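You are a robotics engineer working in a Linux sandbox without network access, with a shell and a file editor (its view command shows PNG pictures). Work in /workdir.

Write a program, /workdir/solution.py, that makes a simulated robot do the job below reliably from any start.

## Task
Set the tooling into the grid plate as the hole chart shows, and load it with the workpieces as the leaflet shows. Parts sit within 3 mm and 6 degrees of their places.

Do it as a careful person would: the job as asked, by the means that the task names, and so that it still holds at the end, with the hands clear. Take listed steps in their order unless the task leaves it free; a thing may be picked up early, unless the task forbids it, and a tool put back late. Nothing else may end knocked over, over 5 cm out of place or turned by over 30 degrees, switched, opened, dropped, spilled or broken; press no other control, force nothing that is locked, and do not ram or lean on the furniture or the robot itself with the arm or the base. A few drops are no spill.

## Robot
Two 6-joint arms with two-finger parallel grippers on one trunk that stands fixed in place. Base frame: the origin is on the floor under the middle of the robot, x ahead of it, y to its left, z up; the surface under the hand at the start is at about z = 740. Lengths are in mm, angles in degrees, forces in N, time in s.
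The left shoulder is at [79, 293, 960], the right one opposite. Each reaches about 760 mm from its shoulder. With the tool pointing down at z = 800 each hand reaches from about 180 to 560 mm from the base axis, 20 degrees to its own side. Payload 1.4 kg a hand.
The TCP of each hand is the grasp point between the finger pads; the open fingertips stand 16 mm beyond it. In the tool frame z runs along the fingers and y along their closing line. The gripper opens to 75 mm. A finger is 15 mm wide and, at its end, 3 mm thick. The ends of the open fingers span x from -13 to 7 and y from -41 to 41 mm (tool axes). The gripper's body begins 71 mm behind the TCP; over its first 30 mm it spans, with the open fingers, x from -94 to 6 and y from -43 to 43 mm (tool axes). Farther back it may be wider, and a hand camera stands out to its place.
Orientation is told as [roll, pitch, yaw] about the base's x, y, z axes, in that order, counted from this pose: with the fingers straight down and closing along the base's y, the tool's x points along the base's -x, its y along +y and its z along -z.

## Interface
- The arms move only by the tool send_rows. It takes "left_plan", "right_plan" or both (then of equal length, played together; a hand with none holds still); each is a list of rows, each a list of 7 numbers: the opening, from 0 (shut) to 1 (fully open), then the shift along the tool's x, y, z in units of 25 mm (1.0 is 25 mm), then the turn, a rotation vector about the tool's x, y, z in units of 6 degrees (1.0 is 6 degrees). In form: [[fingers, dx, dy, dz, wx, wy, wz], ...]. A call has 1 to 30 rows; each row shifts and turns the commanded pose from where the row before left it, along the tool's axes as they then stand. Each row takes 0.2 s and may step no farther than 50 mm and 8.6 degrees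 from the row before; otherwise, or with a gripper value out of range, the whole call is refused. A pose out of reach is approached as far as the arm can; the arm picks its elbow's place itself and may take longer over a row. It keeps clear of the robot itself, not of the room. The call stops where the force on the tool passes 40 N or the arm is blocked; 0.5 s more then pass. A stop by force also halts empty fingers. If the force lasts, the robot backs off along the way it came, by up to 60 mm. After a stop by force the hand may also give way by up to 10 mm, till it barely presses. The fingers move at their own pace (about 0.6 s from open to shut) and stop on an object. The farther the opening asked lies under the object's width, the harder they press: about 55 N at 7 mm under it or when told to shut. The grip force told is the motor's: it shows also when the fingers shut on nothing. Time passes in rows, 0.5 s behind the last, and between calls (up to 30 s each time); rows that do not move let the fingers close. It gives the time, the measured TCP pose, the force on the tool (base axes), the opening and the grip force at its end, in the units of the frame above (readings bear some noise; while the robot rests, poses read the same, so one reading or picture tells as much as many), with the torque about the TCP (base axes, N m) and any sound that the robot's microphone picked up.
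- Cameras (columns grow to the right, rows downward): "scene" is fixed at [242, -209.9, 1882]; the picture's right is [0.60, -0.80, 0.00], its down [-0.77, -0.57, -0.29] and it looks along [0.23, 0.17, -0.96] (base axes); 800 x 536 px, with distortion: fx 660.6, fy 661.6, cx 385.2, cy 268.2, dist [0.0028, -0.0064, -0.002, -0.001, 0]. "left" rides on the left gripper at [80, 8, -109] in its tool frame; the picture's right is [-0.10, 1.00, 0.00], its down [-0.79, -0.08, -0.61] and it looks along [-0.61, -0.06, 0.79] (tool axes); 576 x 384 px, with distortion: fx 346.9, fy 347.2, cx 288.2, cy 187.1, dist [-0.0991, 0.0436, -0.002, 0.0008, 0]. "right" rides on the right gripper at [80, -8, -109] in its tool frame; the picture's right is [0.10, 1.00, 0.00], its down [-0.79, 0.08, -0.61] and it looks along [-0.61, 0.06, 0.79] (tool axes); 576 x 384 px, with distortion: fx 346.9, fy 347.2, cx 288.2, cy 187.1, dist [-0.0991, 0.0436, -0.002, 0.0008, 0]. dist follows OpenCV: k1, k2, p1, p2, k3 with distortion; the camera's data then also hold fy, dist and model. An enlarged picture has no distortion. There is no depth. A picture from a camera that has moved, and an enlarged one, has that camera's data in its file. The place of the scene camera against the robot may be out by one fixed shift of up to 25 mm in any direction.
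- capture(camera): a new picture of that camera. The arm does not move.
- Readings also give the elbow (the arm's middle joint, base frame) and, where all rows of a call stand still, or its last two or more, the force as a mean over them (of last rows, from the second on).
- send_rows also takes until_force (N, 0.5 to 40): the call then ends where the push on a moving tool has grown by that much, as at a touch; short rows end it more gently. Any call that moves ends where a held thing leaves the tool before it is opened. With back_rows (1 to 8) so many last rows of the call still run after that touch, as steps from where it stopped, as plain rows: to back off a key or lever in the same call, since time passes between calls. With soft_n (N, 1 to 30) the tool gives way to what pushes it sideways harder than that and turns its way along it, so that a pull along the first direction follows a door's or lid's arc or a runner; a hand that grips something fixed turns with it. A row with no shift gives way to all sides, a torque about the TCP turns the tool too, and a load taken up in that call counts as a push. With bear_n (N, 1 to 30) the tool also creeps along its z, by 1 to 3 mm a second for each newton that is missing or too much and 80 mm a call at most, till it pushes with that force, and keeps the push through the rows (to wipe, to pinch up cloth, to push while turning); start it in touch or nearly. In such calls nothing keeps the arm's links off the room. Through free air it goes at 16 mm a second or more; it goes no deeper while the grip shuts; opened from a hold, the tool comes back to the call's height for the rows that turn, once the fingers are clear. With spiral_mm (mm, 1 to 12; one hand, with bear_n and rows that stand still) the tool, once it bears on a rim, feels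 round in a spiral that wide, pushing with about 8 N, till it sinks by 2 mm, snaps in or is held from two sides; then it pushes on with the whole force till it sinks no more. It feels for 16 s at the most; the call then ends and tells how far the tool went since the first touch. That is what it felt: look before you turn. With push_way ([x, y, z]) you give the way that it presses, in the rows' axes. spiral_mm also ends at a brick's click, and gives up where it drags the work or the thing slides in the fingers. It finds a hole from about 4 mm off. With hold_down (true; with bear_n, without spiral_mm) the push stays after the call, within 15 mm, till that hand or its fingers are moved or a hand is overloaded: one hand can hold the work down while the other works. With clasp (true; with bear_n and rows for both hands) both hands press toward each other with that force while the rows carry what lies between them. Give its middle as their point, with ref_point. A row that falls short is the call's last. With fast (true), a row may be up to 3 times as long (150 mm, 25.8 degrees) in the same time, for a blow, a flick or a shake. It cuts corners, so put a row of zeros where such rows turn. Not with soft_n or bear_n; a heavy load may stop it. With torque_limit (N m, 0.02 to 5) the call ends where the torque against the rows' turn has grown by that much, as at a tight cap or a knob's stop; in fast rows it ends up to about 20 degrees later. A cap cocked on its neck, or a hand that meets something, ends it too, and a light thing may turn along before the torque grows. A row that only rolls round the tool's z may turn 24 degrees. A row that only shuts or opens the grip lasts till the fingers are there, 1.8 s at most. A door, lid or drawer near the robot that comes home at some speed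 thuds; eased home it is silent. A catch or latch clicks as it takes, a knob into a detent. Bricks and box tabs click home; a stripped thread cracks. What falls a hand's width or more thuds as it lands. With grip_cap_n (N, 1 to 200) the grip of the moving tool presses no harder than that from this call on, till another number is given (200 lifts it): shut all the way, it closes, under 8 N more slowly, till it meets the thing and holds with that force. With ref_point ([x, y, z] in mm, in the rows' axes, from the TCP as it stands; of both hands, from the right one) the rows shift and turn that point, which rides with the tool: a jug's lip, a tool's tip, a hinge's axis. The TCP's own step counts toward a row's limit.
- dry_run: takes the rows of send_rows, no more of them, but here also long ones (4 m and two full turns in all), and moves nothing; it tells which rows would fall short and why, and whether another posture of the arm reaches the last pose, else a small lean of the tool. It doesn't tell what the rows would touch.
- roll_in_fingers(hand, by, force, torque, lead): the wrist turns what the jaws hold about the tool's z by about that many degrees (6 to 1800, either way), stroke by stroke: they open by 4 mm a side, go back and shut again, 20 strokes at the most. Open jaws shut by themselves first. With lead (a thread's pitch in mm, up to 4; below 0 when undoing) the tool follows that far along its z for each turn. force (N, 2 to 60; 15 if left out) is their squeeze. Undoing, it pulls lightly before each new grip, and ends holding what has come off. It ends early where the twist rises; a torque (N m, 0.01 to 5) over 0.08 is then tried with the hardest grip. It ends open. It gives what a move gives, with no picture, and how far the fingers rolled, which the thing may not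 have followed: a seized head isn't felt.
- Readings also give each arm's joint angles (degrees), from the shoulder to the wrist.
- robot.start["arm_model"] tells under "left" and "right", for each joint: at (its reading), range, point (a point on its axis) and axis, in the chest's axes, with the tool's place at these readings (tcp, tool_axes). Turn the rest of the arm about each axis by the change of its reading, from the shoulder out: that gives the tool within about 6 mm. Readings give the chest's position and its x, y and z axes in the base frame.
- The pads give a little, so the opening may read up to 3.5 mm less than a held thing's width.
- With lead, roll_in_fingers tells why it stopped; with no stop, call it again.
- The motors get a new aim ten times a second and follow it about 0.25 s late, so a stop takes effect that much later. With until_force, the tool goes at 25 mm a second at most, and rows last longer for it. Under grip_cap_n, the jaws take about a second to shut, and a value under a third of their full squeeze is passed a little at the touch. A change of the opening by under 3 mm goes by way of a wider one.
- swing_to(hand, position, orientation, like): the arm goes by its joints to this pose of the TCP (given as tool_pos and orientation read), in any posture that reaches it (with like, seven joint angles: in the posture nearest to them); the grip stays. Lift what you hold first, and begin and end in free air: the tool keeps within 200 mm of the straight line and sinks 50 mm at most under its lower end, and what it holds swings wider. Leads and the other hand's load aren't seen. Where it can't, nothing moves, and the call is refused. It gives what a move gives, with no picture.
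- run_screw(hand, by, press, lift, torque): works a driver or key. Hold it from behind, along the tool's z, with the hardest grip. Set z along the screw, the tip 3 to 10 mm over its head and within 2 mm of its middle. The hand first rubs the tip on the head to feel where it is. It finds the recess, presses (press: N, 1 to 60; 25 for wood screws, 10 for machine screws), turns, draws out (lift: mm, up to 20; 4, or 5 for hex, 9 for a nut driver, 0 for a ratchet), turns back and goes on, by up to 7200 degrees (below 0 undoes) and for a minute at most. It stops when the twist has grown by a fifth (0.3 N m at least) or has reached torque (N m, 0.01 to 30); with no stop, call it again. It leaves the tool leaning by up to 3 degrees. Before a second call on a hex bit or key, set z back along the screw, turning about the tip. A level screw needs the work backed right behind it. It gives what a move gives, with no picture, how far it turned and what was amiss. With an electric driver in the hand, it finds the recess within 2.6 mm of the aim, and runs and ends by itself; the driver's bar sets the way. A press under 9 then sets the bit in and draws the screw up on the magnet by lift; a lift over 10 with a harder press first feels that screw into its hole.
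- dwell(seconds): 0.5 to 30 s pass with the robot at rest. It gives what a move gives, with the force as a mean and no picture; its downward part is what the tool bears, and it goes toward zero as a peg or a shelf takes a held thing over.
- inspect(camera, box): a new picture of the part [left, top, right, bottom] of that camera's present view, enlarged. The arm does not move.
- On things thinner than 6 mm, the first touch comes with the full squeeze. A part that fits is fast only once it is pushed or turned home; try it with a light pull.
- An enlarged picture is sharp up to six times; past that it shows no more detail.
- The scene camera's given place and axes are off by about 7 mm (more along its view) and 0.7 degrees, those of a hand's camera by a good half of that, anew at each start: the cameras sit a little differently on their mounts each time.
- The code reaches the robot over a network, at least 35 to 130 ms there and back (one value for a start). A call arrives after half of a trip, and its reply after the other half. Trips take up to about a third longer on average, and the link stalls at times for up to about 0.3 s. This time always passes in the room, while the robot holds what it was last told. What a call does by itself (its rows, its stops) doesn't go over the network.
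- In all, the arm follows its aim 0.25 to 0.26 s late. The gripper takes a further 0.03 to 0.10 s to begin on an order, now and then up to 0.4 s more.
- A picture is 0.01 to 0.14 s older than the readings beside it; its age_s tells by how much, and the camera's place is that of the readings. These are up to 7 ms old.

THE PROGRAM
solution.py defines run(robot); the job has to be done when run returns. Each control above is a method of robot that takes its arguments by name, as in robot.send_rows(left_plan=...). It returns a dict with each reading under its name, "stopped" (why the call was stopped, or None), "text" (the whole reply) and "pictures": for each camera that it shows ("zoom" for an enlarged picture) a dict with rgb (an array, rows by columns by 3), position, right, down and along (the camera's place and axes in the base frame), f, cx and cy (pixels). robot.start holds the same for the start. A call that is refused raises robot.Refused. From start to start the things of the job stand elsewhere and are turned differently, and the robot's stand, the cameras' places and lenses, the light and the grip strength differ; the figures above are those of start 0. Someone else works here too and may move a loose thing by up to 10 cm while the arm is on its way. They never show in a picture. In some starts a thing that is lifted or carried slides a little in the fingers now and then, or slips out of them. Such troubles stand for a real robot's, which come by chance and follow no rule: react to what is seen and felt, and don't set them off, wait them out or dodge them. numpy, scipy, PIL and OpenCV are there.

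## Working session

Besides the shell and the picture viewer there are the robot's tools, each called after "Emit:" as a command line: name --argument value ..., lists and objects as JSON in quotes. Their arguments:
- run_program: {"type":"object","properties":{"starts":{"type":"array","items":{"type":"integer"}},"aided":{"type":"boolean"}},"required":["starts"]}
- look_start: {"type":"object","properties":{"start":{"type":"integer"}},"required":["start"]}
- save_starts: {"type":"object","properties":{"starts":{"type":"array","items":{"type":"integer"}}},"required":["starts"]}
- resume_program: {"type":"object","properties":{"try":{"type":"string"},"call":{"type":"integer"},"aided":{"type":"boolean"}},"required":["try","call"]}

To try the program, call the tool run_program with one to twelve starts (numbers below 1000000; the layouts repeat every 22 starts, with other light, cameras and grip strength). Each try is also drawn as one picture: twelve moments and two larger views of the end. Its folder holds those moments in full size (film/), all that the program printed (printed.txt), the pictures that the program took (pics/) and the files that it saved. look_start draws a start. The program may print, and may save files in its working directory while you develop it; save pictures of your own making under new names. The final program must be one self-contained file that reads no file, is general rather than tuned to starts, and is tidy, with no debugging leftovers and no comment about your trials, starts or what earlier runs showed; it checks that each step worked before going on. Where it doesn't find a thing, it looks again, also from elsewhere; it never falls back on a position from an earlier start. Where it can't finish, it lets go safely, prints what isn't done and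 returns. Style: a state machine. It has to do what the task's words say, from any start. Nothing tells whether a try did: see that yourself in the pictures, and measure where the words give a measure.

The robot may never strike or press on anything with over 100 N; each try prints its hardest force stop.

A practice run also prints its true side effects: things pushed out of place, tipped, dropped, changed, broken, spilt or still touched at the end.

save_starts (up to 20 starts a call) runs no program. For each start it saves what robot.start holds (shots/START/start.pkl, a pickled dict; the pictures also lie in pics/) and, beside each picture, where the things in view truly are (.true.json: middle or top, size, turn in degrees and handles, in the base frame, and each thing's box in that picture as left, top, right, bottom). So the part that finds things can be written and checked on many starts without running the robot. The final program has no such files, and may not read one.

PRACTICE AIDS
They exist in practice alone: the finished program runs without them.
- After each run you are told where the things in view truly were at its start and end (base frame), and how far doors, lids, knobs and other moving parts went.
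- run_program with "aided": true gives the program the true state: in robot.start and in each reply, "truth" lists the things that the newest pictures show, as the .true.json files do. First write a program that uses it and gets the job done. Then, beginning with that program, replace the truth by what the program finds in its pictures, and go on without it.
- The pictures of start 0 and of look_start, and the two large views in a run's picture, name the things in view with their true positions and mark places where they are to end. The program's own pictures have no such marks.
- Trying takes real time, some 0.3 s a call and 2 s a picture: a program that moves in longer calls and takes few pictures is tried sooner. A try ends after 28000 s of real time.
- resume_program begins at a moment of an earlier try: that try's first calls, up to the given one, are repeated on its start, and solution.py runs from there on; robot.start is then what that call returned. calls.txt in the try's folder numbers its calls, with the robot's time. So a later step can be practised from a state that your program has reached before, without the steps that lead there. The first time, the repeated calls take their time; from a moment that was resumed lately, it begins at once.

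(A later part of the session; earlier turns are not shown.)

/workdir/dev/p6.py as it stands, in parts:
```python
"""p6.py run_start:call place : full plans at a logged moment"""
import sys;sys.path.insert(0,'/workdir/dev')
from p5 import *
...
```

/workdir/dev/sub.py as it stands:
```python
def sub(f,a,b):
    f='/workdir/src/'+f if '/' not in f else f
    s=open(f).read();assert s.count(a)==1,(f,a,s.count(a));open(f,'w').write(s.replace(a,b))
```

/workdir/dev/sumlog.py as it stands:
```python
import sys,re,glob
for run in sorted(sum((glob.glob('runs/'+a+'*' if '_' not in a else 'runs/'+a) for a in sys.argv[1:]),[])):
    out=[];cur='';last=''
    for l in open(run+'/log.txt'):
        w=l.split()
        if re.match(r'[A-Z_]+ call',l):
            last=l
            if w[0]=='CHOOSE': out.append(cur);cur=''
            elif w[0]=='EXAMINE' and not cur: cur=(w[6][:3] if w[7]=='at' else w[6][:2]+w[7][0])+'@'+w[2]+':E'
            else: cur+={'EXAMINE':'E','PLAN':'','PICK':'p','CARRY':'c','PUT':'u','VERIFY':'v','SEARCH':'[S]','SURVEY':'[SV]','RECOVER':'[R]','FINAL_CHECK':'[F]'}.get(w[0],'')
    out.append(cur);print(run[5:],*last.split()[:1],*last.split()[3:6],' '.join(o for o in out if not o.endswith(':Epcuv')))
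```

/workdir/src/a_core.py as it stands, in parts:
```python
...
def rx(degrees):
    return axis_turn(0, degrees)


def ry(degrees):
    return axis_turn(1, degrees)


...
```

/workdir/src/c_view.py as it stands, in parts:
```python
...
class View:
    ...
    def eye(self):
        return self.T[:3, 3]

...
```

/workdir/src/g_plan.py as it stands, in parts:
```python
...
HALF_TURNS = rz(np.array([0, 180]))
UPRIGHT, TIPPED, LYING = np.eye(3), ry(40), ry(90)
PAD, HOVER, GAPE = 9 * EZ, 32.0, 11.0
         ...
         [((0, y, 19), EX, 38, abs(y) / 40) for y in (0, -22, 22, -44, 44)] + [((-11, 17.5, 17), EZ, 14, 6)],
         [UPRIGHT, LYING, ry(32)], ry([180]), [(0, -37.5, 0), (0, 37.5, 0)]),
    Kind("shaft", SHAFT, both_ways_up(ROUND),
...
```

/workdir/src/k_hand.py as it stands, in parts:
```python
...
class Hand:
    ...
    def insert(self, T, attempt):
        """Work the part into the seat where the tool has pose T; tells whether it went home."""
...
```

```bash
cd /workdir; python dev/sumlog.py 034 2>&1 | cut -c1-260; python dev/ins_stats.py nameplate 034 | tail -5; grep -n "nest" runs/034_start290/log.txt | grep -v "^[0-9]*:  " | cut -c1-110 | head -70
```

```text
034_start285 FINISH t=1123 cpu=90 mem=359 [SV] knn@409:Epcucuv nam@471:Epcuuv grk@590:Epcucuv [F]
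034_start286 FINISH t=1188 cpu=129 mem=341 [SV] sha@162:EpcuE veb@221:EpcucuEpcuv man@456:EpEpcuv sha@523:EpcuvE [F]
034_start287 FINISH t=1145 cpu=155 mem=425 [SV] stu@287:EpEpcuv stu@338:EpcuEpcuv [F]
034_start288 FINISH t=1672 cpu=211 mem=474 [SV] veb@166:Epcuuuucuv veb@242:EpcuEpcuv man@424:Epcuuuuuucu[R][S] man@640:EpcuEpcuv blr@797:EpE[S] brr@861:Ep[R][S] [F]
034_start289 FINISH t=1159 cpu=151 mem=422 [SV] veb@182:EpcuEpcuv man@396:EpcuEpcuv [F]
034_start290 FINISH t=1808 cpu=259 mem=320 [SV] veb@176:E[S] veb@207:EpcuEpcuv man@390:EpEpcuv knn@431:Epc[R][S] knn@481:EpcuEpcuEpcuEpcuEpcuEpcuEpcuEpcuEpcuEpcuEpcuEpcuEpcuEpcuEpcuEpcuEpcuEpcuE sha@878:Epcu[R][S] sha@932:Epc[R][S] brr@1075:EpcucuvE [F]
034_start291 FINISH t=1053 cpu=85 mem=336 [SV] nam@478:Epcuuv [F]
034_start293 FINISH t=1363 cpu=317 mem=549 [SV] sha@164:EpcuE veb@222:EpcuEpcuv man@440:EpE[S] man@477:EpcuEpcuEpcuv [F]
034_start294 FINISH t=1316 cpu=222 mem=329 [SV] sha@156:EpcuE veb@219:EpcuEpcuv stu@339:EpEpcuv man@451:EpcuvE nam@558:Epcuuv [F]
miss 034_285 0 6.4 way 1 [1.2 0.1] [1.8 0.1] [3.2 0.1] [ -9 -35 -47]
miss 034_291 0 8.1 way 1 [-1.6 -0.6] [ 2.7 -0.1] [ 1.4 -0.9] [-27 -76  39]
miss 034_294 0 7.3 way 1 [-1.  -0.3] [ 0.7 -0.3] [ 1.4 -0.9] [-18 -62  50]
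ok 9 [(array([-0.2, -0.1]), array([2.2, 0.3])), (array([-0. , -0.1]), array([1.3, 1. ])), (array([-1.3, -0.3]), array([0.8, 1. ]))] [-1.30000000e+00 -9.80000000e-01 -5.00000000e-01  8.32667268e-17
  4.00000000e-01]
295:EXAMINE call 431 t=712 cpu=80 mem=319 knob nest at F2-J2
297:PLAN call 437 t=730 cpu=81 mem=319 knob nest at F2-J2
299:PICK call 437 t=730 cpu=82 mem=319 knob nest at F2-J2
307:CARRY call 446 t=746 cpu=82 mem=319 knob nest at F2-J2
311:RECOVER call 448 t=750 cpu=82 mem=319 knob nest at F2-J2
313:SEARCH call 453 t=756 cpu=82 mem=319 knob nest at F2-J2
315:CHOOSE call 481 t=783 cpu=84 mem=319 knob nest at F2-J2
316:EXAMINE call 481 t=783 cpu=85 mem=319 knob nest at F2-J2
318:PLAN call 486 t=797 cpu=85 mem=319 knob nest at F2-J2
320:PICK call 486 t=797 cpu=89 mem=319 knob nest at F2-J2
327:CARRY call 494 t=814 cpu=89 mem=319 knob nest at F2-J2
330:PUT call 497 t=820 cpu=90 mem=319 knob nest at F2-J2
336:EXAMINE call 504 t=832 cpu=90 mem=319 knob nest at F2-J2
338:PLAN call 508 t=836 cpu=90 mem=319 knob nest at F2-J2
340:PICK call 508 t=836 cpu=94 mem=319 knob nest at F2-J2
347:CARRY call 516 t=854 cpu=94 mem=319 knob nest at F2-J2
350:PUT call 519 t=856 cpu=95 mem=319 knob nest at F2-J2
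356:EXAMINE call 526 t=867 cpu=95 mem=319 knob nest at F2-J2
358:PLAN call 530 t=872 cpu=96 mem=319 knob nest at F2-J2
360:PICK call 530 t=872 cpu=100 mem=319 knob nest at F2-J2
367:CARRY call 538 t=890 cpu=100 mem=319 knob nest at F2-J2
370:PUT call 541 t=892 cpu=100 mem=319 knob nest at F2-J2
376:EXAMINE call 548 t=903 cpu=101 mem=319 knob nest at F2-J2
378:PLAN call 552 t=908 cpu=101 mem=319 knob nest at F2-J2
380:PICK call 552 t=908 cpu=106 mem=319 knob nest at F2-J2
387:CARRY call 560 t=927 cpu=106 mem=319 knob nest at F2-J2
390:PUT call 563 t=929 cpu=107 mem=319 knob nest at F2-J2
396:EXAMINE call 570 t=941 cpu=107 mem=319 knob nest at F2-J2
398:PLAN call 574 t=946 cpu=108 mem=319 knob nest at F2-J2
400:PICK call 574 t=946 cpu=112 mem=319 knob nest at F2-J2
407:CARRY call 582 t=964 cpu=113 mem=319 knob nest at F2-J2
410:PUT call 585 t=967 cpu=114 mem=319 knob nest at F2-J2
416:EXAMINE call 592 t=978 cpu=114 mem=319 knob nest at F2-J2
418:PLAN call 596 t=982 cpu=114 mem=319 knob nest at F2-J2
420:PICK call 596 t=982 cpu=120 mem=319 knob nest at F2-J2
427:CARRY call 604 t=1001 cpu=120 mem=319 knob nest at F2-J2
430:PUT call 607 t=1005 cpu=121 mem=319 knob nest at F2-J2
436:EXAMINE call 614 t=1016 cpu=121 mem=319 knob nest at F2-J2
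438:PLAN call 618 t=1021 cpu=122 mem=319 knob nest at F2-J2
440:PICK call 618 t=1021 cpu=127 mem=319 knob nest at F2-J2
447:CARRY call 626 t=1040 cpu=127 mem=319 knob nest at F2-J2
450:PUT call 629 t=1043 cpu=128 mem=319 knob nest at F2-J2
456:EXAMINE call 636 t=1055 cpu=128 mem=319 knob nest at F2-J2
458:PLAN call 640 t=1059 cpu=129 mem=319 knob nest at F2-J2
460:PICK call 640 t=1059 cpu=134 mem=319 knob nest at F2-J2
467:CARRY call 648 t=1078 cpu=134 mem=319 knob nest at F2-J2
470:PUT call 651 t=1080 cpu=135 mem=319 knob nest at F2-J2
476:EXAMINE call 658 t=1092 cpu=136 mem=319 knob nest at F2-J2
478:PLAN call 662 t=1096 cpu=136 mem=319 knob nest at F2-J2
480:PICK call 662 t=1096 cpu=142 mem=319 knob nest at F2-J2
487:CARRY call 670 t=1115 cpu=142 mem=319 knob nest at F2-J2
490:PUT call 673 t=1118 cpu=143 mem=319 knob nest at F2-J2
496:EXAMINE call 680 t=1129 cpu=144 mem=319 knob nest at F2-J2
498:PLAN call 684 t=1134 cpu=145 mem=319 knob nest at F2-J2
500:PICK call 684 t=1134 cpu=150 mem=319 knob nest at F2-J2
507:CARRY call 692 t=1152 cpu=150 mem=319 knob nest at F2-J2
510:PUT call 695 t=1155 cpu=151 mem=319 knob nest at F2-J2
516:EXAMINE call 702 t=1166 cpu=151 mem=319 knob nest at F2-J2
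518:PLAN call 706 t=1170 cpu=152 mem=319 knob nest at F2-J2
520:PICK call 706 t=1170 cpu=156 mem=319 knob nest at F2-J2
527:CARRY call 714 t=1188 cpu=156 mem=319 knob nest at F2-J2
530:PUT call 717 t=1191 cpu=157 mem=319 knob nest at F2-J2
536:EXAMINE call 724 t=1202 cpu=158 mem=319 knob nest at F2-J2
538:PLAN call 728 t=1206 cpu=159 mem=319 knob nest at F2-J2
540:PICK call 728 t=1206 cpu=164 mem=319 knob nest at F2-J2
547:CARRY call 736 t=1226 cpu=164 mem=319 knob nest at F2-J2
550:PUT call 739 t=1228 cpu=165 mem=319 knob nest at F2-J2
556:EXAMINE call 746 t=1240 cpu=165 mem=319 knob nest at F2-J2
558:PLAN call 750 t=1244 cpu=166 mem=319 knob nest at F2-J2
560:PICK call 750 t=1244 cpu=170 mem=319 knob nest at F2-J2
```

```bash
cd /workdir && sed -n '295,335p' runs/034_start290/log.txt | cut -c1-330; sed -n '336,680p' runs/034_start290/log.txt | grep -E "^  (measure|plan|target)" | sed 's/array//g; s/\. *,/,/g; s/  */ /g' | cut -c1-250 | head -24; python dev/v.py 034_290:meas:nest:430:3 034_290:held:nest:430:3
```

```text
EXAMINE call 431 t=712 cpu=80 mem=319 knob nest at F2-J2
  measure knob nest 0.81/0.43 [-224.93  162.61   11.84] [-0.31  0.78  0.77] tilt 0 2
PLAN call 437 t=730 cpu=81 mem=319 knob nest at F2-J2
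  plan 0.2 [('right', array([-50., -62.,  24.]), array([ 54.,  51., -11., -43.,  -0.,  -8.]), array([ 21.,  47.,  -6., -43.,  -0.,  71.]))] [0.25]
PICK call 437 t=730 cpu=82 mem=319 knob nest at F2-J2
  settle [2.28 0.43 2.77] load -0.1 +1.1
  sight 0.86 [ 0.53 -0.1   0.11] 1 q3 -13
  align -1.15
  glide [0.33 0.62 1.61] [-0.06  0.08 -0.  ] [-0.6 -0.2  1. ]
  glide [0.4  0.25 0.28] [ 0.06 -0.01 -0.05] [-0.5  0.2  0.4]
  opening 37.6 of 38
  glide [ 0.79 -0.47  1.72] [ 0.17 -0.27 -0.14] [ 0.6  2.  -2.9]
CARRY call 446 t=746 cpu=82 mem=319 knob nest at F2-J2
  hold 0.82 (first 0.82) [ 0.62  0.01  0.72  0.03  0.05 -0.01] opening 37.6
  target [-50. -62.  24.] True 0.1
STOP ['carry', 'travel', 'go', 'move', 'play'] stopped in row 15 (right hand): the held thing left the tool; the commanded pose is now the measured one [ 21.  41. -16. -27.  -1.  70.]
RECOVER call 448 t=750 cpu=82 mem=319 knob nest at F2-J2
  glide [-1.01  0.23 -3.11] [-0.12  0.31  0.05] [-0.1  0.2 -0.7]
SEARCH call 453 t=756 cpu=82 mem=319 knob nest at F2-J2
  found knob nest [-156.   19.   12.] 0.79
CHOOSE call 481 t=783 cpu=84 mem=319 knob nest at F2-J2
EXAMINE call 481 t=783 cpu=85 mem=319 knob nest at F2-J2
  measure knob nest 0.80/0.64 [-156.25   19.14   11.85] [-0.22  0.05  0.23] tilt 180 2
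PLAN call 486 t=797 cpu=85 mem=319 knob nest at F2-J2
  plan 13.9 [('right', 'anyhow 0 0 0', array([ 33.,  43.,   8., -53.,  -1.,   7.]), None)] [  inf   inf 13.92]
PICK call 486 t=797 cpu=89 mem=319 knob nest at F2-J2
  settle [0.71 1.88 1.56] load 0.0 +0.5
  sight 0.77 [ 0.4  -0.6  -0.12] 1 q3 6
  align 1.15
  glide [-0.92 -0.99  0.65] [ 0.08 -0.07 -0.14] [ 0.5 -0.6  2.4]
  opening 37.2 of 38
  glide [ 1.85 -0.4   2.7 ] [ 0.25 -0.53 -0.18] [ 2.3  1.7 -2.6]
CARRY call 494 t=814 cpu=89 mem=319 knob nest at F2-J2
  hold 0.79 (first 0.78) [-0.4  -0.02  0.98 -0.13 -0.12 -0.2 ] opening 37.2
  target [-255. -375.   13.] False 1.0
PUT call 497 t=820 cpu=90 mem=319 knob nest at F2-J2
  hold 0.80 (first 0.80) [ 0.   -0.01 -0.07  0.05 -0.02 -0.02] opening 37.2
  settle [-0.22 -1.05  0.6 ] load 1.2 +0.5
  glide [-0.49  0.92  1.25] [-0.07  0.01  0.25] [0.1 0.  1. ]
  glide [-0.18 -0.14  0.11] [ 0.09 -0.   -0.07] [ 0.5 -0.6 -1. ]
  glide [-0.87 -0.12 -2.27] [ 0.21  0.21 -0.01] [ 0.1  0.5 -1.8]
 measure knob nest 0.81/0.55 [-256.09 -373.7 11.67] [-1.09 1.3 -1.19] tilt 180 2
 plan 13.9 [('right', 'anyhow 0 0 0', ([-45, 32, 29, -63, -2, -4.]), None)] [ inf inf 13.87]
 target [-255. -375. 13.] False 0.8
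 measure knob nest 0.82/0.49 [-256.33 -374.92 11.59] [-1.33 0.08 -1.8 ] tilt 180 2
 plan 13.9 [('right', 'anyhow 0 0 0', ([-46, 32, 29, -63, -1, -4.]), None)] [ inf inf 13.9]
 target [-255. -375. 13.] False 0.7
 measure knob nest 0.82/0.53 [-256.34 -375.13 11.75] [-1.34 -0.13 -1.27] tilt 180 2
 plan 13.9 [('right', 'anyhow 0 0 0', ([-46, 32, 28, -63, -1, -4.]), None)] [ inf inf 13.95]
 target [-255. -375. 13.] False 1.0
 measure knob nest 0.81/0.39 [-255.71 -374.82 11.99] [-0.71 0.18 -1.25] tilt 180 2
 plan 13.9 [('right', 'anyhow 0 0 0', ([-45, 32, 29, -63, -2, -5.]), None)] [ inf inf 13.92]
 target [-255. -475. 13.] False 1.0
 measure knob nest 0.82/0.40 [-256.02 -475.84 12.48] [-1.02 -0.84 -0.73] tilt 180 2
 plan 13.9 [('right', 'anyhow 0 0 0', ([-56, 45, 4, -51, -1, 5.]), None)] [ inf inf 13.88]
 target [-255. -375. 13.] False 0.3
 measure knob nest 0.81/0.38 [-255.78 -374.08 11.65] [-0.78 0.92 -1.37] tilt 180 2
 plan 13.9 [('right', 'anyhow 0 0 0', ([-45, 32, 29, -63, -2, -5.]), None)] [ inf inf 13.89]
 target [-255. -475. 13.] False 1.1
 measure knob nest 0.82/0.52 [-256.31 -474. 12.45] [-1.31 1. -0.43] tilt 180 2
 plan 13.9 [('right', 'anyhow 0 0 0', ([-55, 45, 4, -52, -1, 5.]), None)] [ inf inf 13.92]
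 target [-255. -475. 13.] False 0.7
 measure knob nest 0.82/0.63 [-254.98 -475.05 12.54] [ 0.02 -0.05 -0.72] tilt 180 2
 plan 13.9 [('right', 'anyhow 0 0 0', ([-55, 45, 4, -51, -1, 4.]), None)] [ inf inf 13.89]
 target [-255. -475. 13.] False 0.8
```

View /tmp/m.png

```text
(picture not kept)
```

```bash
cd /workdir && sed -n 143,240p src/g_plan.py && cat src/j_job.py
```

```text
class Station:
    """A pose of a part, with the cost for each arm of holding it there in each grasp.

    The costs are first reckoned from reach alone; check adds the surroundings, which the
    hand may brush by leeway.  A seat is a station that guides its part.
    """

    def __init__(self, kind, T, arms, cost=0.0, seat=False, leeway=0.0):
        self.kind, self.T, self.arms, self.cost = kind, kind.squared(T), arms, cost
        self.seat, self.leeway, self.checked = seat, leeway, False
        twins = self.T @ pose(kind.symmetries)
        vertical = np.einsum("si,gij->sgj", twins[:, 2, :3], kind.grasps[:, :3, :3])
        twin, grasp = np.nonzero((vertical[..., 2] < -0.35) & (abs(vertical[..., 1]) < 0.88))
        tools = twins[twin] @ kind.grasps[grasp]
        keep = apply(tools, HAND_BALLS[-1, :3])[:, 2] > HAND_BALLS[-1, 3] - leeway
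        tools, twin, grasp = tools[keep], twin[keep], grasp[keep]
        options = np.array([self.reach_cost(arm, tools) + kind.costs[grasp] for arm in arms])
        keep = np.isfinite(options).any(0)
        self.twin, self.grasp, self.options = twin[keep], grasp[keep], options[:, keep]
        self.openings = np.minimum(kind.widths[self.grasp] + GAPE, FULL_OPENING)
        self.sum_up()

    def tools(self):
        return self.T @ pose(self.kind.symmetries[self.twin]) @ self.kind.grasps[self.grasp]

    def reach_cost(self, arm, tools):
        q, above = (arm.model.angles(shifted(tools, lift * EZ)) for lift in (0, HOVER))
        room = np.minimum(joint_room(q), joint_room(above) + 2)
        room[apply(forward(above), HAND_BALLS[-1, :3])[:, 0] < CAMERA_LIMIT] = 0
        overstretch = np.maximum(0.8 * abs(arm.model.zeros[3]) - 46 - q[:, 2], 0)
        cost = (np.maximum(-15 - q[:, 2], 0) / 20) ** 2 + overstretch
        cost += np.maximum(8 - room, 0) / 8 + norm(q[:, 4:] / [90, 200]) ** 2
        return np.where(room > 2, cost + 8 * tools[:, 2, 1] ** 2 + 1 + tools[:, 2, 2], np.inf)

    def sum_up(self):
        self.costs = np.full((len(self.arms), len(self.kind.grasps)), np.inf)
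        for costs, options in zip(self.costs, self.options):
            np.minimum.at(costs, self.grasp, options)

    def check(self, bodies):
        for arm, options in zip(self.arms, self.options):
            possible = np.flatnonzero(np.isfinite(options))
            for chosen in np.split(possible, range(0, len(possible), 2000))[1:]:
                tools, opening = shifted(self.tools[chosen], 2 * self.seat * EZ), self.openings[chosen, None, None]
                shut = hand_at(tools, self.kind.widths[self.grasp[chosen], None, None], FINGERTIPS)
                way_in = hand_at(shifted(tools, np.multiply.outer([0, 8, 18], upward(tools))), opening, FINGERTIPS)
                around = gaps_to([(self.kind.shape, self.T)], way_in, 6, table=False).min((0, 2))
                room = np.minimum.reduce([clearance(arm, arm.model.angles(tools), opening, bodies, 4), around - 1.5,
                                          gaps_to(bodies, np.array([shut, *way_in[1:]]), 4).min((0, 2))])
                free = (room > -self.leeway) & (around > min(2, 6 - self.leeway))
                options[chosen] += np.where(free, (4 - room) ** 2 / 8, np.inf)
        self.checked = True
        self.sum_up()

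    def shun(self, tools):
        """Make the tool poses dearer that are turned like any of the given ones."""
        for tool in tools:
            self.options += 2 * np.exp((np.sum(self.tools[:, :3, :3] * tool[:3, :3], (1, 2)) - 3) / 0.2)

    def choice(self, arm, grasp):
        """The best tool pose for a grasp, and how far the fingers open around it."""
        best = np.argmin(np.where(self.grasp == grasp, self.options[self.arms.index(arm)], np.inf))
        return self.tools[best], self.openings[best]


def cheapest_legs(stations, bodies, direct, most=4):
    """The cheapest way to carry a part from the first station to the last, and its cost.

    Each leg is (arm, grasp, from station, to station); a single leg needs direct.
    """
    while True:
        costs = np.array([station.costs.ravel() for station in stations])
        stay = np.array([station.cost for station in stations])
        reached, ways = np.where(np.arange(len(stations)) == 0, 0, np.inf), [[]] * len(stations)
        for leg in range(most):
            picking = reached[:, None] + costs
            total = picking.min(0) + costs + stay[:, None]
            reached[0] = total[[0] if direct or leg else [0, -1]] = np.inf
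            holds = total.argmin(1)
            better = total.min(1) < reached
            ways = [ways[source] + [(hold, source, k)] if better[k] else ways[k]
                    for k, (hold, source) in enumerate(zip(holds, picking.argmin(0)[holds]))]
            reached = np.minimum(reached, total.min(1))
        unchecked = {k for _, *ends in ways[-1] for k in ends if not stations[k].checked}
        for k in unchecked:
            stations[k].check(bodies)
        if not unchecked:
            count = len(stations[0].kind.grasps)
            return reached[-1], [(stations[0].arms[hold // count], hold % count, stations[a], stations[b])
                                 for hold, a, b in ways[-1]]
from i_find import *  # dev
# ---------------------------------------------------------------------- the job


class Place:
    """Where a part belongs: at a height over the plate, midway between holes of the chart, and on what."""

    def __init__(self, name, holes, height=-PIN, base=None, R=UPRIGHT, aside=0):
        self.name, self.kind, self.base = f"{name} at {holes}", KINDS[name], base
        self.part, self.tries, self.tried = None, 0, []
        middle = np.mean([HOLES[9 * (int(row) - 1) + "ABCDEFGHJ".index(column)] for column, row in holes.split("-")], 0)
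        self.T = resting(self.kind.shape, R, middle + [0, aside, height])

    def bears(self, other):
        return other.base == self.kind.name and norm((other.T - self.T)[:2, 3]) < 2 * PITCH

    def holds(self, T):
        error = difference(self.kind.nearest_twin(T, self.T), self.T)
        return norm(error[:3]) < 2.8 and norm(error[3:]) < 5.5

    def shown_by(self, cell, part, views):
        fit = Fit(self.kind.shape, self.T, spread_of(1.5, 1.5, 1.5, 2, 2, 2), views, cell.things(part))
        REC.say("  shown", self.name, "%.2f" % fit.support, difference(fit.T, self.T))  # dev
        REC.note(tag="shown", k=part.kind.name, T=fit.T, views=len(views))  # dev
        return fit.support > SURE - 0.05 and self.holds(fit.T)

    def fill(self, part):
        self.part, part.T = part, self.T


def leaflet():
    """The steps in their order; the places of one step may be filled in any order."""
    return [[Place("vee block", holes) for holes in ("A5-A7", "D5-D7")],
            [Place("stud", hole) for hole in ("A3", "D3", "A2", "D2")],
            [Place("mandrel", hole) for hole in ("J6", "F5")],
            [Place("knob nest", "F2-J2")],
            [Place("shaft", "A6-D6", 11.3, "vee block", rx(90))],
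            [Place("nameplate", "A2-D3", 16, "stud")],
            [Place("black ring", "J6", 12, "mandrel"), Place("brass ring", "F5", 12, "mandrel")],
            [Place(f"{colour} knob", "F2-J2", 7, "knob nest", aside=y) for colour, y in zip(KNOBS, (35, 0, -35))]]


def free_spots(cell, part):
    """Spots on the mat, far apart and with room around them, where a part may be set down."""
    points = cell.table_points(20)
    edges = np.vstack([apply(T, shape.edges[:, :3]) for shape, T in cell.things(part)])
    room = cKDTree(edges[:, :2]).query(points[:, :2])[0] * (cell.ground(points) == 0)
    reach = np.array([norm(points[:, :2] - arm.model.base[:2, 3]) for arm in cell.arms])
    ahead = apply(inverse(cell.trunk), points)[:, 0]
    inland = np.minimum(points - cell.mat.min(0), cell.mat.max(0) - points)[:, :2].min(1)
    worth = np.minimum(room - part.kind.shape.radius, 45) - reach.max(0) / 25
    usable = (room > part.kind.shape.radius + 12) & (ahead > 250) & (inland > 70) & (reach.min(0) < 600)
    spots = []
    for point in points[usable][np.argsort(-worth[usable])]:
        if all(norm(point - spot) > 90 for spot in spots):
            spots.append(point)
    return spots[:14]


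def stations_on_mat(cell, part, kind, arms, rests, leeway=0.0):
    for spot, rest in itertools.product(free_spots(cell, part), rests):
        level = abs(rest[2, 2]) > 0.99
        span = 1 if level and kind.round else 180 if level or kind.name == "shaft" else 360
        cost = 4 + 3 * (rest is UPRIGHT and len(kind.pins) > 0) + 6 * (kind.name == "mandrel")
        for R in rz(np.arange(0, span, 22.5)) @ rest:
            yield Station(kind, resting(kind.shape, R, spot), arms, cost, leeway=leeway)


def stations_in_plate(cell, part, coming):
    """A part with one pin may stop in a free hole; a tipped mandrel's pin lies in it, lest it creep off."""
    kind = part.kind
    others = [other.body for other in cell.parts if other is not part] + coming
    if len(kind.pins) == 1:
        for hole in HOLES[(HOLES[:, 0] % 75 == 0) & (HOLES[:, 1] % 50 == 0)]:
            if gaps_to(others, np.append(hole + 10 * EZ, 0)[None], 30)[0] > kind.shape.half[0] + 10:
                yield Station(kind, resting(kind.shape, UPRIGHT, hole - PIN * EZ), cell.arms, 4, seat=True)
                for R in rz(np.arange(0, 360, 22.5)) @ TIPPED if kind.name == "mandrel" else ():
                    T = resting(kind.shape, R, hole - R @ (kind.pins[0] + 3 * EX) * [1, 1, 0])
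                    yield Station(kind, T, cell.arms, 5)


def source(cell, part, leeway=1.0, kind=None):
    """The station for picking a part up, rather in other ways than those that were tried in vain."""
    station = Station(kind or part.kind, part.T, cell.arms, leeway=leeway)
    station.shun(part.tried)
    station.check(cell.obstacles(part))
    return station


def makeshift_source(cell, part):
    """The station for pinching a part anyhow; random pinches are bred from the best ones."""
    random, tools = cell.random, []
    for arm in cell.arms:
        pitch, lean, roll = random.uniform([-70, -50, -114], [20, 50, 114], (60000, 3)).T
        R = rz(heading(part.T[:3, 3] - arm.model.base[:3, 3])) @ ry(pitch) @ rx(lean) @ rz(roll) @ DOWN
        trials = pose(R, apply(part.T, random.choice(part.kind.shape.skin[:, :3], (len(R), 2)).mean(1))) @ pose(p=-PAD)
        clear = apply(trials, HAND_BALLS[-1, :3])[:, 2] > HAND_BALLS[-1, 3]
        tools += list(trials[clear & (joint_room(arm.model.angles(trials)) > 2)])
    tools = random.permutation(np.reshape(tools, (-1, 4, 4)))[:20000]
    for leeway in (12, 8, 5, 3):
        station = source(cell, part, leeway, part.kind.pinched_by(inverse(part.T) @ tools))
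        best = station.tools[np.argsort(station.options.min(0))[:60]]
        tools = (best[:, None] @ pose(turn(random.normal(0, 3.5, (120, 3))), random.normal(0, 2, (120, 3)))).reshape(-1, 4, 4)
    return station


def away_from(start, surcharge):
    """Cost and legs for just picking a part up; it then goes wherever its hold allows."""
    cost = start.costs.min(initial=np.inf)
    holds = np.argwhere(np.isfinite(start.costs) & (start.costs == cost))
    return cost + surcharge, [(start.arms[arm], grasp, start, None) for arm, grasp in holds[:1]]


def hemmed_in(cell, part, coming):
    """Whether the coming bodies would make a part much harder to pick up than it is now."""
    station = source(cell, part)
    cost = station.costs.min()
    station.check(coming)
    if np.isfinite(cost):
        return station.costs.min() > max(cost + 2, 8)
    return part.T[0, 3] > 0 and abs(part.T[1, 3]) < 2 * PLATE.half[1]


def hindrances(cell, part, others):
    """Those of some other parts without which a part would be much easier to pick up."""
    cost = source(cell, part).costs.min()
    for other in others:
        if cost > 10 and 0 < norm((other.T - part.T)[:2, 3]) < 250 and source(cell, other).costs.min() < 10:
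            station = Station(part.kind, part.T, cell.arms, leeway=1.0)
            station.check([(shape, T) for shape, T in cell.obstacles(part) if T is not other.T])
            if station.costs.min() < min(cost - 4 - 2 * len(part.tried), 14):
                yield other


def plans(cell, part, place, coming):
    """Ever more elaborate ways (cost, legs) toward a place; if bodies are coming first, they include a stop."""
    kind, bodies, start = part.kind, cell.obstacles(part) + coming, source(cell, part)
    seat, stops = Station(kind, place.T, cell.arms, seat=True), []
    seat.shun(place.tried)
    yield cheapest_legs([start, seat], bodies, not coming)
    if np.isfinite(start.costs).any():
        odd = all(angle_between(rest[2] @ kind.symmetries, part.T[2, :3]).min() > 20 for rest in kind.rests)
        stops = [*stations_on_mat(cell, part, kind, cell.arms, kind.rests + odd * [part.T[:3, :3]]),
                 *stations_in_plate(cell, part, coming)]
    cost, legs = cheapest_legs([start, *stops, seat], bodies, not coming)
    yield cost, legs
    onward = max(cost - start.costs.min() + (1 if legs[1:] else 5), 12) if legs else 12
    yield away_from(source(cell, part, 3.5), onward)
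    yield away_from(makeshift_source(cell, part), onward + 2)


def destination(cell, arm, part, held, wanted):
    """The station for a part that is held in a given way: the wanted one, or else one on the mat."""
    as_it_is = (arm.tool @ inverse(held.grasps[0]))[:3, :3]
    for stations in ([Station(held, wanted.T, [arm], seat=wanted.seat, leeway=2)] if wanted else [],
                     stations_on_mat(cell, part, held, [arm], held.rests, 2),
                     stations_on_mat(cell, part, held, [arm], [as_it_is], 8)):
        for station in sorted(stations, key=lambda station: station.cost + station.costs.min()):
            station.check(cell.obstacles(part))
            if np.isfinite(station.costs.min()):
                return station
    raise Stopped("there is nowhere to put the part")
```

```bash
cd /workdir && cat dev/p6.py && cat > /tmp/e.py <<'E'
import sys;sys.path.insert(0,'/workdir/dev')
from sub import sub
sub('g_plan.py','[UPRIGHT, LYING, ry(32)], ry([180])','[UPRIGHT, LYING, ry(32), ON_END], ry([180])')
sub('g_plan.py','UPRIGHT, TIPPED, LYING = np.eye(3), ry(40), ry(90)','UPRIGHT, TIPPED, LYING, ON_END = np.eye(3), ry(40), ry(90), rx(90)')
sub('j_job.py','6 * (kind.name == "mandrel")','6 * (kind.name == "mandrel" or rest is ON_END)')
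E
python /tmp/e.py; time python dev/p6.py "034_290:486/knob nest" "034_290:508/knob nest"
```

```text
"""p6.py run_start:call place : full plans at a logged moment"""
import sys;sys.path.insert(0,'/workdir/dev')
from p5 import *
def show(c,p,goal,n=int(__import__("os").environ.get("N",2))):
    t=time.time()
    for cost,legs in itertools.islice(plans(c,p,goal,[]),n):
        print('  %.1f'%cost,[(a.side[0],'w%.0f'%s0.kind.widths[g],a.model.angles(s0.choice(a,g)[0]).round().astype(int)[2:].tolist(),s1 and (s1.T[:3,3].round().tolist(),round(angle_between(s1.T[:3,2],EZ)))) for a,g,s0,s1 in legs],'%.0fs'%(time.time()-t))
if __name__=='__main__':
  for a in sys.argv[1:]:
    a,name=a.split('/');c,p=at(a);print(a,p.kind.name,p.T[:3,3])
    show(c,p,[x for s in leaflet() for x in s if name in x.name][0])
  print(__import__('resource').getrusage(0).ru_maxrss//1024,'MB')
034_290:486 knob nest [-156.3   19.1   12.1]
  inf [] 0s
  16.4 [('r', 'w38', [64, -147, 7, 7], ([-255.0, -375.0, 55.0], 90)), ('r', 'w38', [67, -110, -57, -56], ([-50.0, -62.0, 24.0], 0))] 8s
034_290:508 knob nest [-256.1 -373.7   12.3]
  inf [] 0s
  17.1 [('r', 'w38', [-9, -22, 0, -3], ([-255.0, -275.0, 55.0], 90)), ('r', 'w38', [8, -18, 28, -23], ([-50.0, -62.0, 24.0], 0))] 7s
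291 MB
real	0m17.428s
user	0m19.074s
sys	0m0.471s
```

```bash
cd /workdir && cat src/f_space.py | sed -n 1,120p; sed -n 60,230p src/h_cell.py
```

```text
from d_fit import *  # dev
from e_arm import *  # dev
# ------------------------------------------------------------------- free space


def hand_balls():
    """Balls that fill a hand, as rows of x, y, z, radius and the finger's side (or 0)."""
    balls, levels = [], [-54, -30, -11, 16]
    for z in (14.6, 11, 7, 2, -4, -11, -19, -28, -38, -50):
        radius, back = np.interp(z, levels, [12.5, 7.5, 3.8, 1.4]), np.interp(z, levels, [-94, -48, -29.5, -5])
        count = 1 + int(np.ceil((6.8 - back - 2 * radius) / (5 + radius)))
        balls += [[x, side * radius, z, radius, side] for side in (-1, 1)
                  for x in np.linspace(back + 1.2 * radius, 6.8 - radius, count)]
    balls += [[x, y, -77, 15, 0] for x in (-82, -57, -31, -6) for y in (-30, 0, 30)]
    balls += [[-44, 0, z, 32, 0] for z in (-105, -140, -172)]
    balls += [[x, 0, -122, 9, 0] for x in (5, 25, 45, 65)]
    balls = np.array(balls + [[-85, 0, -95, 16, 0], [87, -8, -118, 11, 0], [87, 8, -118, 11, 0]], float)
    balls[:, 3] += 0.03 * norm(balls[:, :3] - 14 * EZ)
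    return balls


HAND_BALLS = hand_balls()
FINGERTIPS = HAND_BALLS[HAND_BALLS[:, 2] > -25]


def placed_balls(T, points, radius):
    points = apply(T, points)
    return np.concatenate([points, np.broadcast_to(radius, points.shape[:-1])[..., None]], -1)


def hand_at(tool, opening, balls=HAND_BALLS):
    return placed_balls(tool, balls[:, :3] + balls[:, 4:] * opening / 2 * EY, balls[:, 3])


def links_at(arm, q):
    """Balls around the arm's links, from the wrist to the shoulder."""
    _, p, axes = chain(q + arm.model.zeros)
    shoulder, elbow, wrist, hand = (p[..., k, :] for k in range(1, 5))
    points = [hand + 62 * axes[..., 4, :], wrist + 35 * axes[..., 4, :], *np.linspace(wrist, elbow, 6),
              *np.linspace(elbow, shoulder, 6)[1:-1]]
    return placed_balls(arm.model.base, np.stack(points, -2), np.repeat([46, 55], [4, 8]))


def gaps_to(bodies, balls, cap, table=True):
    """Each ball's distance, up to cap, from the table and from the (shape, pose) bodies."""
    flat = np.ascontiguousarray(balls.reshape(-1, 4).T, np.float32)
    low, high = flat[:3] - flat[3], flat[:2] + flat[3]
    gaps = np.minimum(low[2], cap) if table else np.full_like(low[2], cap)
    for shape, T in bodies:
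        corners = apply(T, shape.corners)
        first, last = (corners.min(0) - cap).tolist(), (corners.max(0) + cap).tolist()
        near = np.flatnonzero((low[2] < last[2]) & (low[0] < last[0]) & (low[1] < last[1])
                              & (high[0] > first[0]) & (high[1] > first[1]))
        if len(near):
            local = (flat[:3, near].T - T[:3, 3]) @ T[:3, :3]
            gaps[near] = np.minimum(gaps[near], shape.distances(local).min(1) - flat[3, near])
    return gaps.reshape(balls.shape[:-1])


def gap_between(balls, others):
    """The least distance between two sets of balls."""
    a, b = balls[..., :3], np.swapaxes(others[..., :3], -1, -2)
    squares = (a * a).sum(-1, keepdims=True) - 2 * a @ b + (b * b).sum(-2, keepdims=True)
    return (np.sqrt(abs(squares)) - balls[..., 3:] - others[..., None, :, 3]).min((-1, -2))


def clearance(arm, q, opening, bodies, cap=25.0, load=None, other=None):
    """The room around an arm in postures q; load is a held (shape, pose in the hand)."""
    tool, links = arm.model.tool(q), links_at(arm, q)
    hand = hand_at(tool, opening)
    balls = [hand, links]
    if load is not None:
        points = load[0].edges[::len(load[0].edges) // 60, :3]
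        balls.append(placed_balls(tool @ load[1], points, 1.0))
    balls = np.concatenate(balls, -2)
    room = gaps_to(bodies, balls, cap).min(-1)
    room = np.where(gap_between(hand[..., -3:, :], links) > 8, room, -1.0)
    if other is not None:
        obstacle = np.vstack([hand_at(other.tool, other.opening)[::-2], links_at(other, other.q)])
        room = np.minimum(room, gap_between(balls, obstacle) - 12)
    return room


def route(arm, goal, groups, load=None):
    """Waypoints that take the arm to the posture goal clear of each group of bodies, or None."""
    start = arm.commanded
    ends = arm.model.tool(np.array([start, goal]))

    def room(q):
        return np.array([clearance(arm, q, arm.opening, bodies, 33, load, arm.rig.other(arm)) for bodies in groups])

    def risk(a, b):
        """How many of three ever narrower margins a line misses; they widen with the distance from the ends."""
        line = np.linspace(a, b, int(3 + (abs(b - a) * [2, 2, 2, 1, 1, 1]).max() / 3))
        marks = HAND_BALLS[[0, -1], :3]
        gone = norm(apply(arm.model.tool(line), marks)[:, None] - apply(ends, marks)).min(-1)
        along = room(line)
        return sum((along < np.minimum((np.minimum(at_ends, near) - give + 0.12 * gone).min(-1), far)).any()
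                   for near, give, far in ((24, 1.5, 32), (10, 1.5, 20), (10, 8.5, 13)))

    def vias(q, T):
        above = arm.model.angles(shifted(T, np.outer([45, 100], EZ)))
        lifted = q - np.outer([0, 7, 16, 30], [0, 1, 0, 0, 0, 0])
        folded = [[q[0], *arm.parked[1:4], *q[4:] * share] for share in (1, 0)]
        options = np.vstack([lifted, above, folded, [q[0], 0, -10, -40, 0, 0]])
        return [via for via in options if (via == q).all() or joint_room(via) > -1]

    def length(*postures):
        return sum((abs(b - a) * [1.5, 1.5, 1.2, 1, 1, 0.8]).max() for a, b in itertools.pairwise(postures))

    at_ends = room(np.array([start, goal]))[:, None]
    first = [(via, risk(start, via)) for via in vias(start, ends[0])]
    last = [(via, risk(via, goal)) for via in vias(goal, ends[1])]
    for bearable in range(3):
        pairs = [(a, b) for a, risk_a in first for b, risk_b in last if max(risk_a, risk_b) <= bearable]
        for a, b in sorted(pairs, key=lambda pair: length(start, *pair, goal)):
            if risk(a, b) <= bearable:
                REC.say("  route risk", bearable) if bearable else 0  # dev
                return [q for before, q in itertools.pairwise([start, a, b, goal]) if (q != before).any()] or [goal]
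    return None

    def scattered(self, kind, point):
        """A random pose in which a part might lie near a point."""
        spot = point + self.random.normal(0, 5, 3)
        R = rz(self.random.uniform(0, 360)) @ self.random.choice([*kind.rests[1:], *kind.leans])
        return resting(kind.shape, R, [*spot[:2], self.ground(spot)])

    def robot_bodies(self):
        return [(shape, self.trunk @ T) for shape, T in (standing(PLATFORM, 40), standing(TRUNK))]

    def obstacles(self, without=None):
        return self.things(without) + self.robot_bodies()

    def go(self, arm, q, without=None, load=None, wary=False):
        """Travel to a posture; a wary arm keeps above anything that might lie about unseen."""
        waypoints = route(arm, q, [self.obstacles(without)] + wary * [[standing(CLUTTER)]], load)
        if waypoints is None:
            raise Stopped("there is no free way")
        arm.move(*waypoints, speed=25.0 if load else 40.0)

    def park(self, arm):
        if abs(arm.commanded - arm.parked).max() > 3:
            self.go(arm, arm.parked, wary=True)

    def take_post(self, arm, q):
        """Bring a hand's camera to rest in a posture; tells whether it got there."""
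        self.park(self.rig.other(arm))
        arm.grip = FULL_OPENING
        try:
            self.go(arm, q, wary=True)
        except Stopped as stop:
            REC.say("post", stop, q)  # dev
            arm.anchor()
            return False
        return True

    def posts(self, arm, tools, margin):
        """Of the tool poses, the postures that are within reach and clear, and their indices."""
        q = arm.model.angles(tools)
        chosen = np.flatnonzero((joint_room(q) > 2) & (q[:, 2] > -50) & (abs(q[:, 0]) < 75))
        for bodies, room in ((self.things() + [standing(CLUTTER)], margin), (self.robot_bodies(), min(margin, 28))):
            chosen = chosen[clearance(arm, q[chosen], FULL_OPENING, bodies, room) >= room]
        return q[chosen], chosen

    def views_for_plate(self):
        """Pictures that may show the plate: from the scene camera first, then from the hands."""
        for half, y in itertools.product((200, 140), (0, 150, -150, 280, -280)):
            yield self.rig.look("scene", apply(self.trunk, slab(1.5 * half, 2 * half, 0, PLATE_TOP, at=(550, y))))
        for y, x in itertools.product((120, -120, 300, -300), range(440, 700, 40)):
            arm, target = self.arms[y < 0], apply(self.trunk, [x, y, PLATE_TOP])
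            tools = looking_at(arm, target, heading(target - arm.model.base[:3, 3]), np.arange(65, 35, -5), 480)
            postures = self.posts(arm, tools[tools[:, 0, 3] < 440], 40)[0]
            if len(postures) and self.take_post(arm, postures[0]):
                yield self.rig.look(arm.side)

    def find_plate(self):
        """Move the frame of reference onto the plate."""
        for view in self.views_for_plate():
            given = view.T
            if locate_by_lattice(view, trusted=False):
                middle, yaw = view.project(PLATE_TOP * EZ), heading((given @ inverse(view.T))[:3, 0])
                view.T = given
                self.rig.move_frame(inverse(pose(rz(yaw), view.at_height(middle, PLATE_TOP) * [1, 1, 0])))
                self.fixtures = {"plate": standing(PLATE), "tool tray": standing(TOOL_TRAY, 0, 272),
                                 "work tray": standing(WORK_TRAY, 0, -272),
                                 "chart": standing(CARD, 115, 230), "leaflet": standing(CARD, 115, -230)}
                return True
        return False

    def calibrate(self, arm, wanted=12):
        """Look at the plate from postures that differ as much as possible."""
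        azimuth, elevation, distance, lift, roll = grid(range(-110, 111, 10), range(35, 76, 10),
                                                        (200, 260, 320, 400, 480), (5, 14), (-30, 0, 30))
        azimuth += self.random.uniform(-5, 5)
        visited, greys = [], []
        while len(arm.model.samples) < wanted and len(visited) < 2 * wanted:
            known = len(arm.model.samples)
            tools = looking_at(arm, PLATE_TOP * EZ, azimuth, elevation, distance, lift, roll)
            if known < 2:
                tools = tools[(distance >= 320) & (lift > 10) & (roll == 0)]
            q = self.posts(arm, tools, 45 if known < 4 else 25)[0]
            if not len(q):
                break
            novelty = (norm((q[:, None] - visited) * [1.5, 1, 1, 1, 1, 0.7]).min(1) if visited
                       else -norm(q[:, 4:]))
            visited.append(q[np.argmax(novelty)])
            if self.take_post(arm, visited[-1]):
                view = self.rig.look(arm.side, HOLES, 50 if known < 4 else 20)
                measured = locate_by_lattice(view, trusted=known >= 4)
                if measured:
                    arm.model.learn(arm.q + arm.slack, *measured)
                    greys.append(plate_colour(view))
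                    self.greys[arm.side] = np.median(greys, 0)
        REC.say("calibrated", len(arm.model.samples), len(visited))  # dev
        return len(arm.model.samples) >= wanted * 2 // 3

    def table_points(self, step):
        """Points of the table where a part could lie within reach."""
        low, high = self.mat.min(0), self.mat.max(0)
        x, y = grid(np.arange(low[0], 210, step), np.arange(low[1], high[1], step))
        points = np.column_stack([x, y, 0 * x])
        reach = np.min([norm(points[:, :2] - arm.model.base[:2, 3]) for arm in self.arms], 0)
        return points[(apply(inverse(self.trunk), points)[:, 0] > 180) & (reach < 760)]

    def behind_card(self, points):
        local = CARD.middle + [apply(inverse(self.fixtures[name][1]), points) for name in ("chart", "leaflet")]
        return ((local[..., 0] > -2) & (abs(local[..., 1]) < CARD.half[1])).any(0)

    def survey(self, points):
        """Pictures that show each of the points from several sides."""
        options = []
        for arm in self.arms:
            bearing, reach, height, skew, elevation = grid(range(-70, 71, 14), (170, 260, 350, 440),
                                                           (290, 400), (-45, 0, 45), (55, 68, 81))
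            bearing += self.random.uniform(-7, 7)
            eyes = (arm.model.base[:3, 3] * [1, 1, 0] + rz(bearing)[..., 0] * reach[:, None]
                    + height[:, None] * EZ)
            tools = looking_at(arm, eyes, bearing + skew, elevation, 0, 16)
            options += [(arm, q) for q in self.posts(arm, tools, 30)[0]]
        cameras = np.array([arm.model.tool(q) @ arm.model.mount for arm, q in options])
        local, sight = apply(inverse(cameras), points), cameras[:, None, :3, 3] - points
        flat = local[..., :2] / np.maximum(local[..., 2:], 1)
        worth = (abs(flat[..., 0]) < 0.78) & (abs(flat[..., 1] + 0.31) < 0.19) & (unit(sight)[..., 2] > 0.66)
        worth = worth * np.minimum(420 / norm(sight), 1) ** 2
        worth /= worth.max(0) + 1e-9
        need, chosen = np.ones(len(points)), []
        while len(chosen) < 40 and (worth @ need).max() > 0.005 * len(points):
            best = np.argmax(worth @ need)
            chosen.append(options[best])
            need = np.maximum(need * (1 - 0.5 * worth[best]) - 0.1 * worth[best], 0)
            worth *= np.where(worth[best] > 0, np.minimum(angle_between(sight, sight[best]) / 25, 1), 1)
        views = []
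        for arm, q in sorted(chosen, key=lambda option: (option[0].sign, option[0].sign * option[1][0])):
            if self.take_post(arm, q):
                views += [self.rig.inspect(arm.side, box) for box in ([0, 0, 0.52, 0.52], [0.48, 0, 1, 0.52])]
        return views

    def vantages(self, arm, points, distances, count, without=None):
        """Visit postures from which an arm sees the points from different sides."""
        target, things = points.mean(0), self.things(without)
        skew, elevation, distance, roll = grid(range(-90, 91, 15), range(32, 83, 10), distances, (-30, 0, 30))
        azimuth = heading(target - arm.model.base[:3, 3]) + skew + self.random.uniform(-7, 7)
        tools = looking_at(arm, target, azimuth, elevation, distance, roll=roll)
        q, chosen = self.posts(arm, tools, 20)
        eyes = apply(tools[chosen], arm.model.mount[:3, 3])
        worth = np.array([1.01 - hidden_by(things, points, eye).mean() for eye in eyes]) ** 2 / distance[chosen]
        worth /= 1 + ((elevation[chosen] - 47) / 50) ** 2 + norm((q - arm.commanded) / 300) ** 2
        for _ in range(min(count + 2, len(q))):
            best = worth.argmax()
            worth *= np.minimum(angle_between(eyes - target, eyes[best] - target) / 50, 1)
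            if count and self.take_post(arm, q[best]):
                count -= 1
                yield q[best]

    def close_views(self, arm, part):
        """Enlarged pictures of a part from two sides."""
        points = apply(part.T, part.kind.shape.skin[::4, :3])
        return [self.register(self.rig.look(arm.side, points, 16))
                for _ in self.vantages(arm, points, (170, 220, 290, 380), 2, part)]

    def nearest_arm(self, point):
        return min(self.arms, key=lambda arm: norm(point - arm.model.base[:3, 3]))

    def register(self, view):
        """Correct the pose of a view by the plate's holes, if it shows enough of them."""
        shape, T = self.fixtures["plate"]
        if view.contains(view.project(HOLES)).sum() > 4:
            view.doubt = 0.02
            fit = Fit(shape, T, spread_of(1, 1, 1, 0.1, 0.1, 0.1), [view], self.things()[1:], (4, 2, 1))
            view.T, view.doubt = (T @ inverse(fit.T) @ view.T, 0.3) if fit.support > SURE else (view.T, 1.0)
        return view
```

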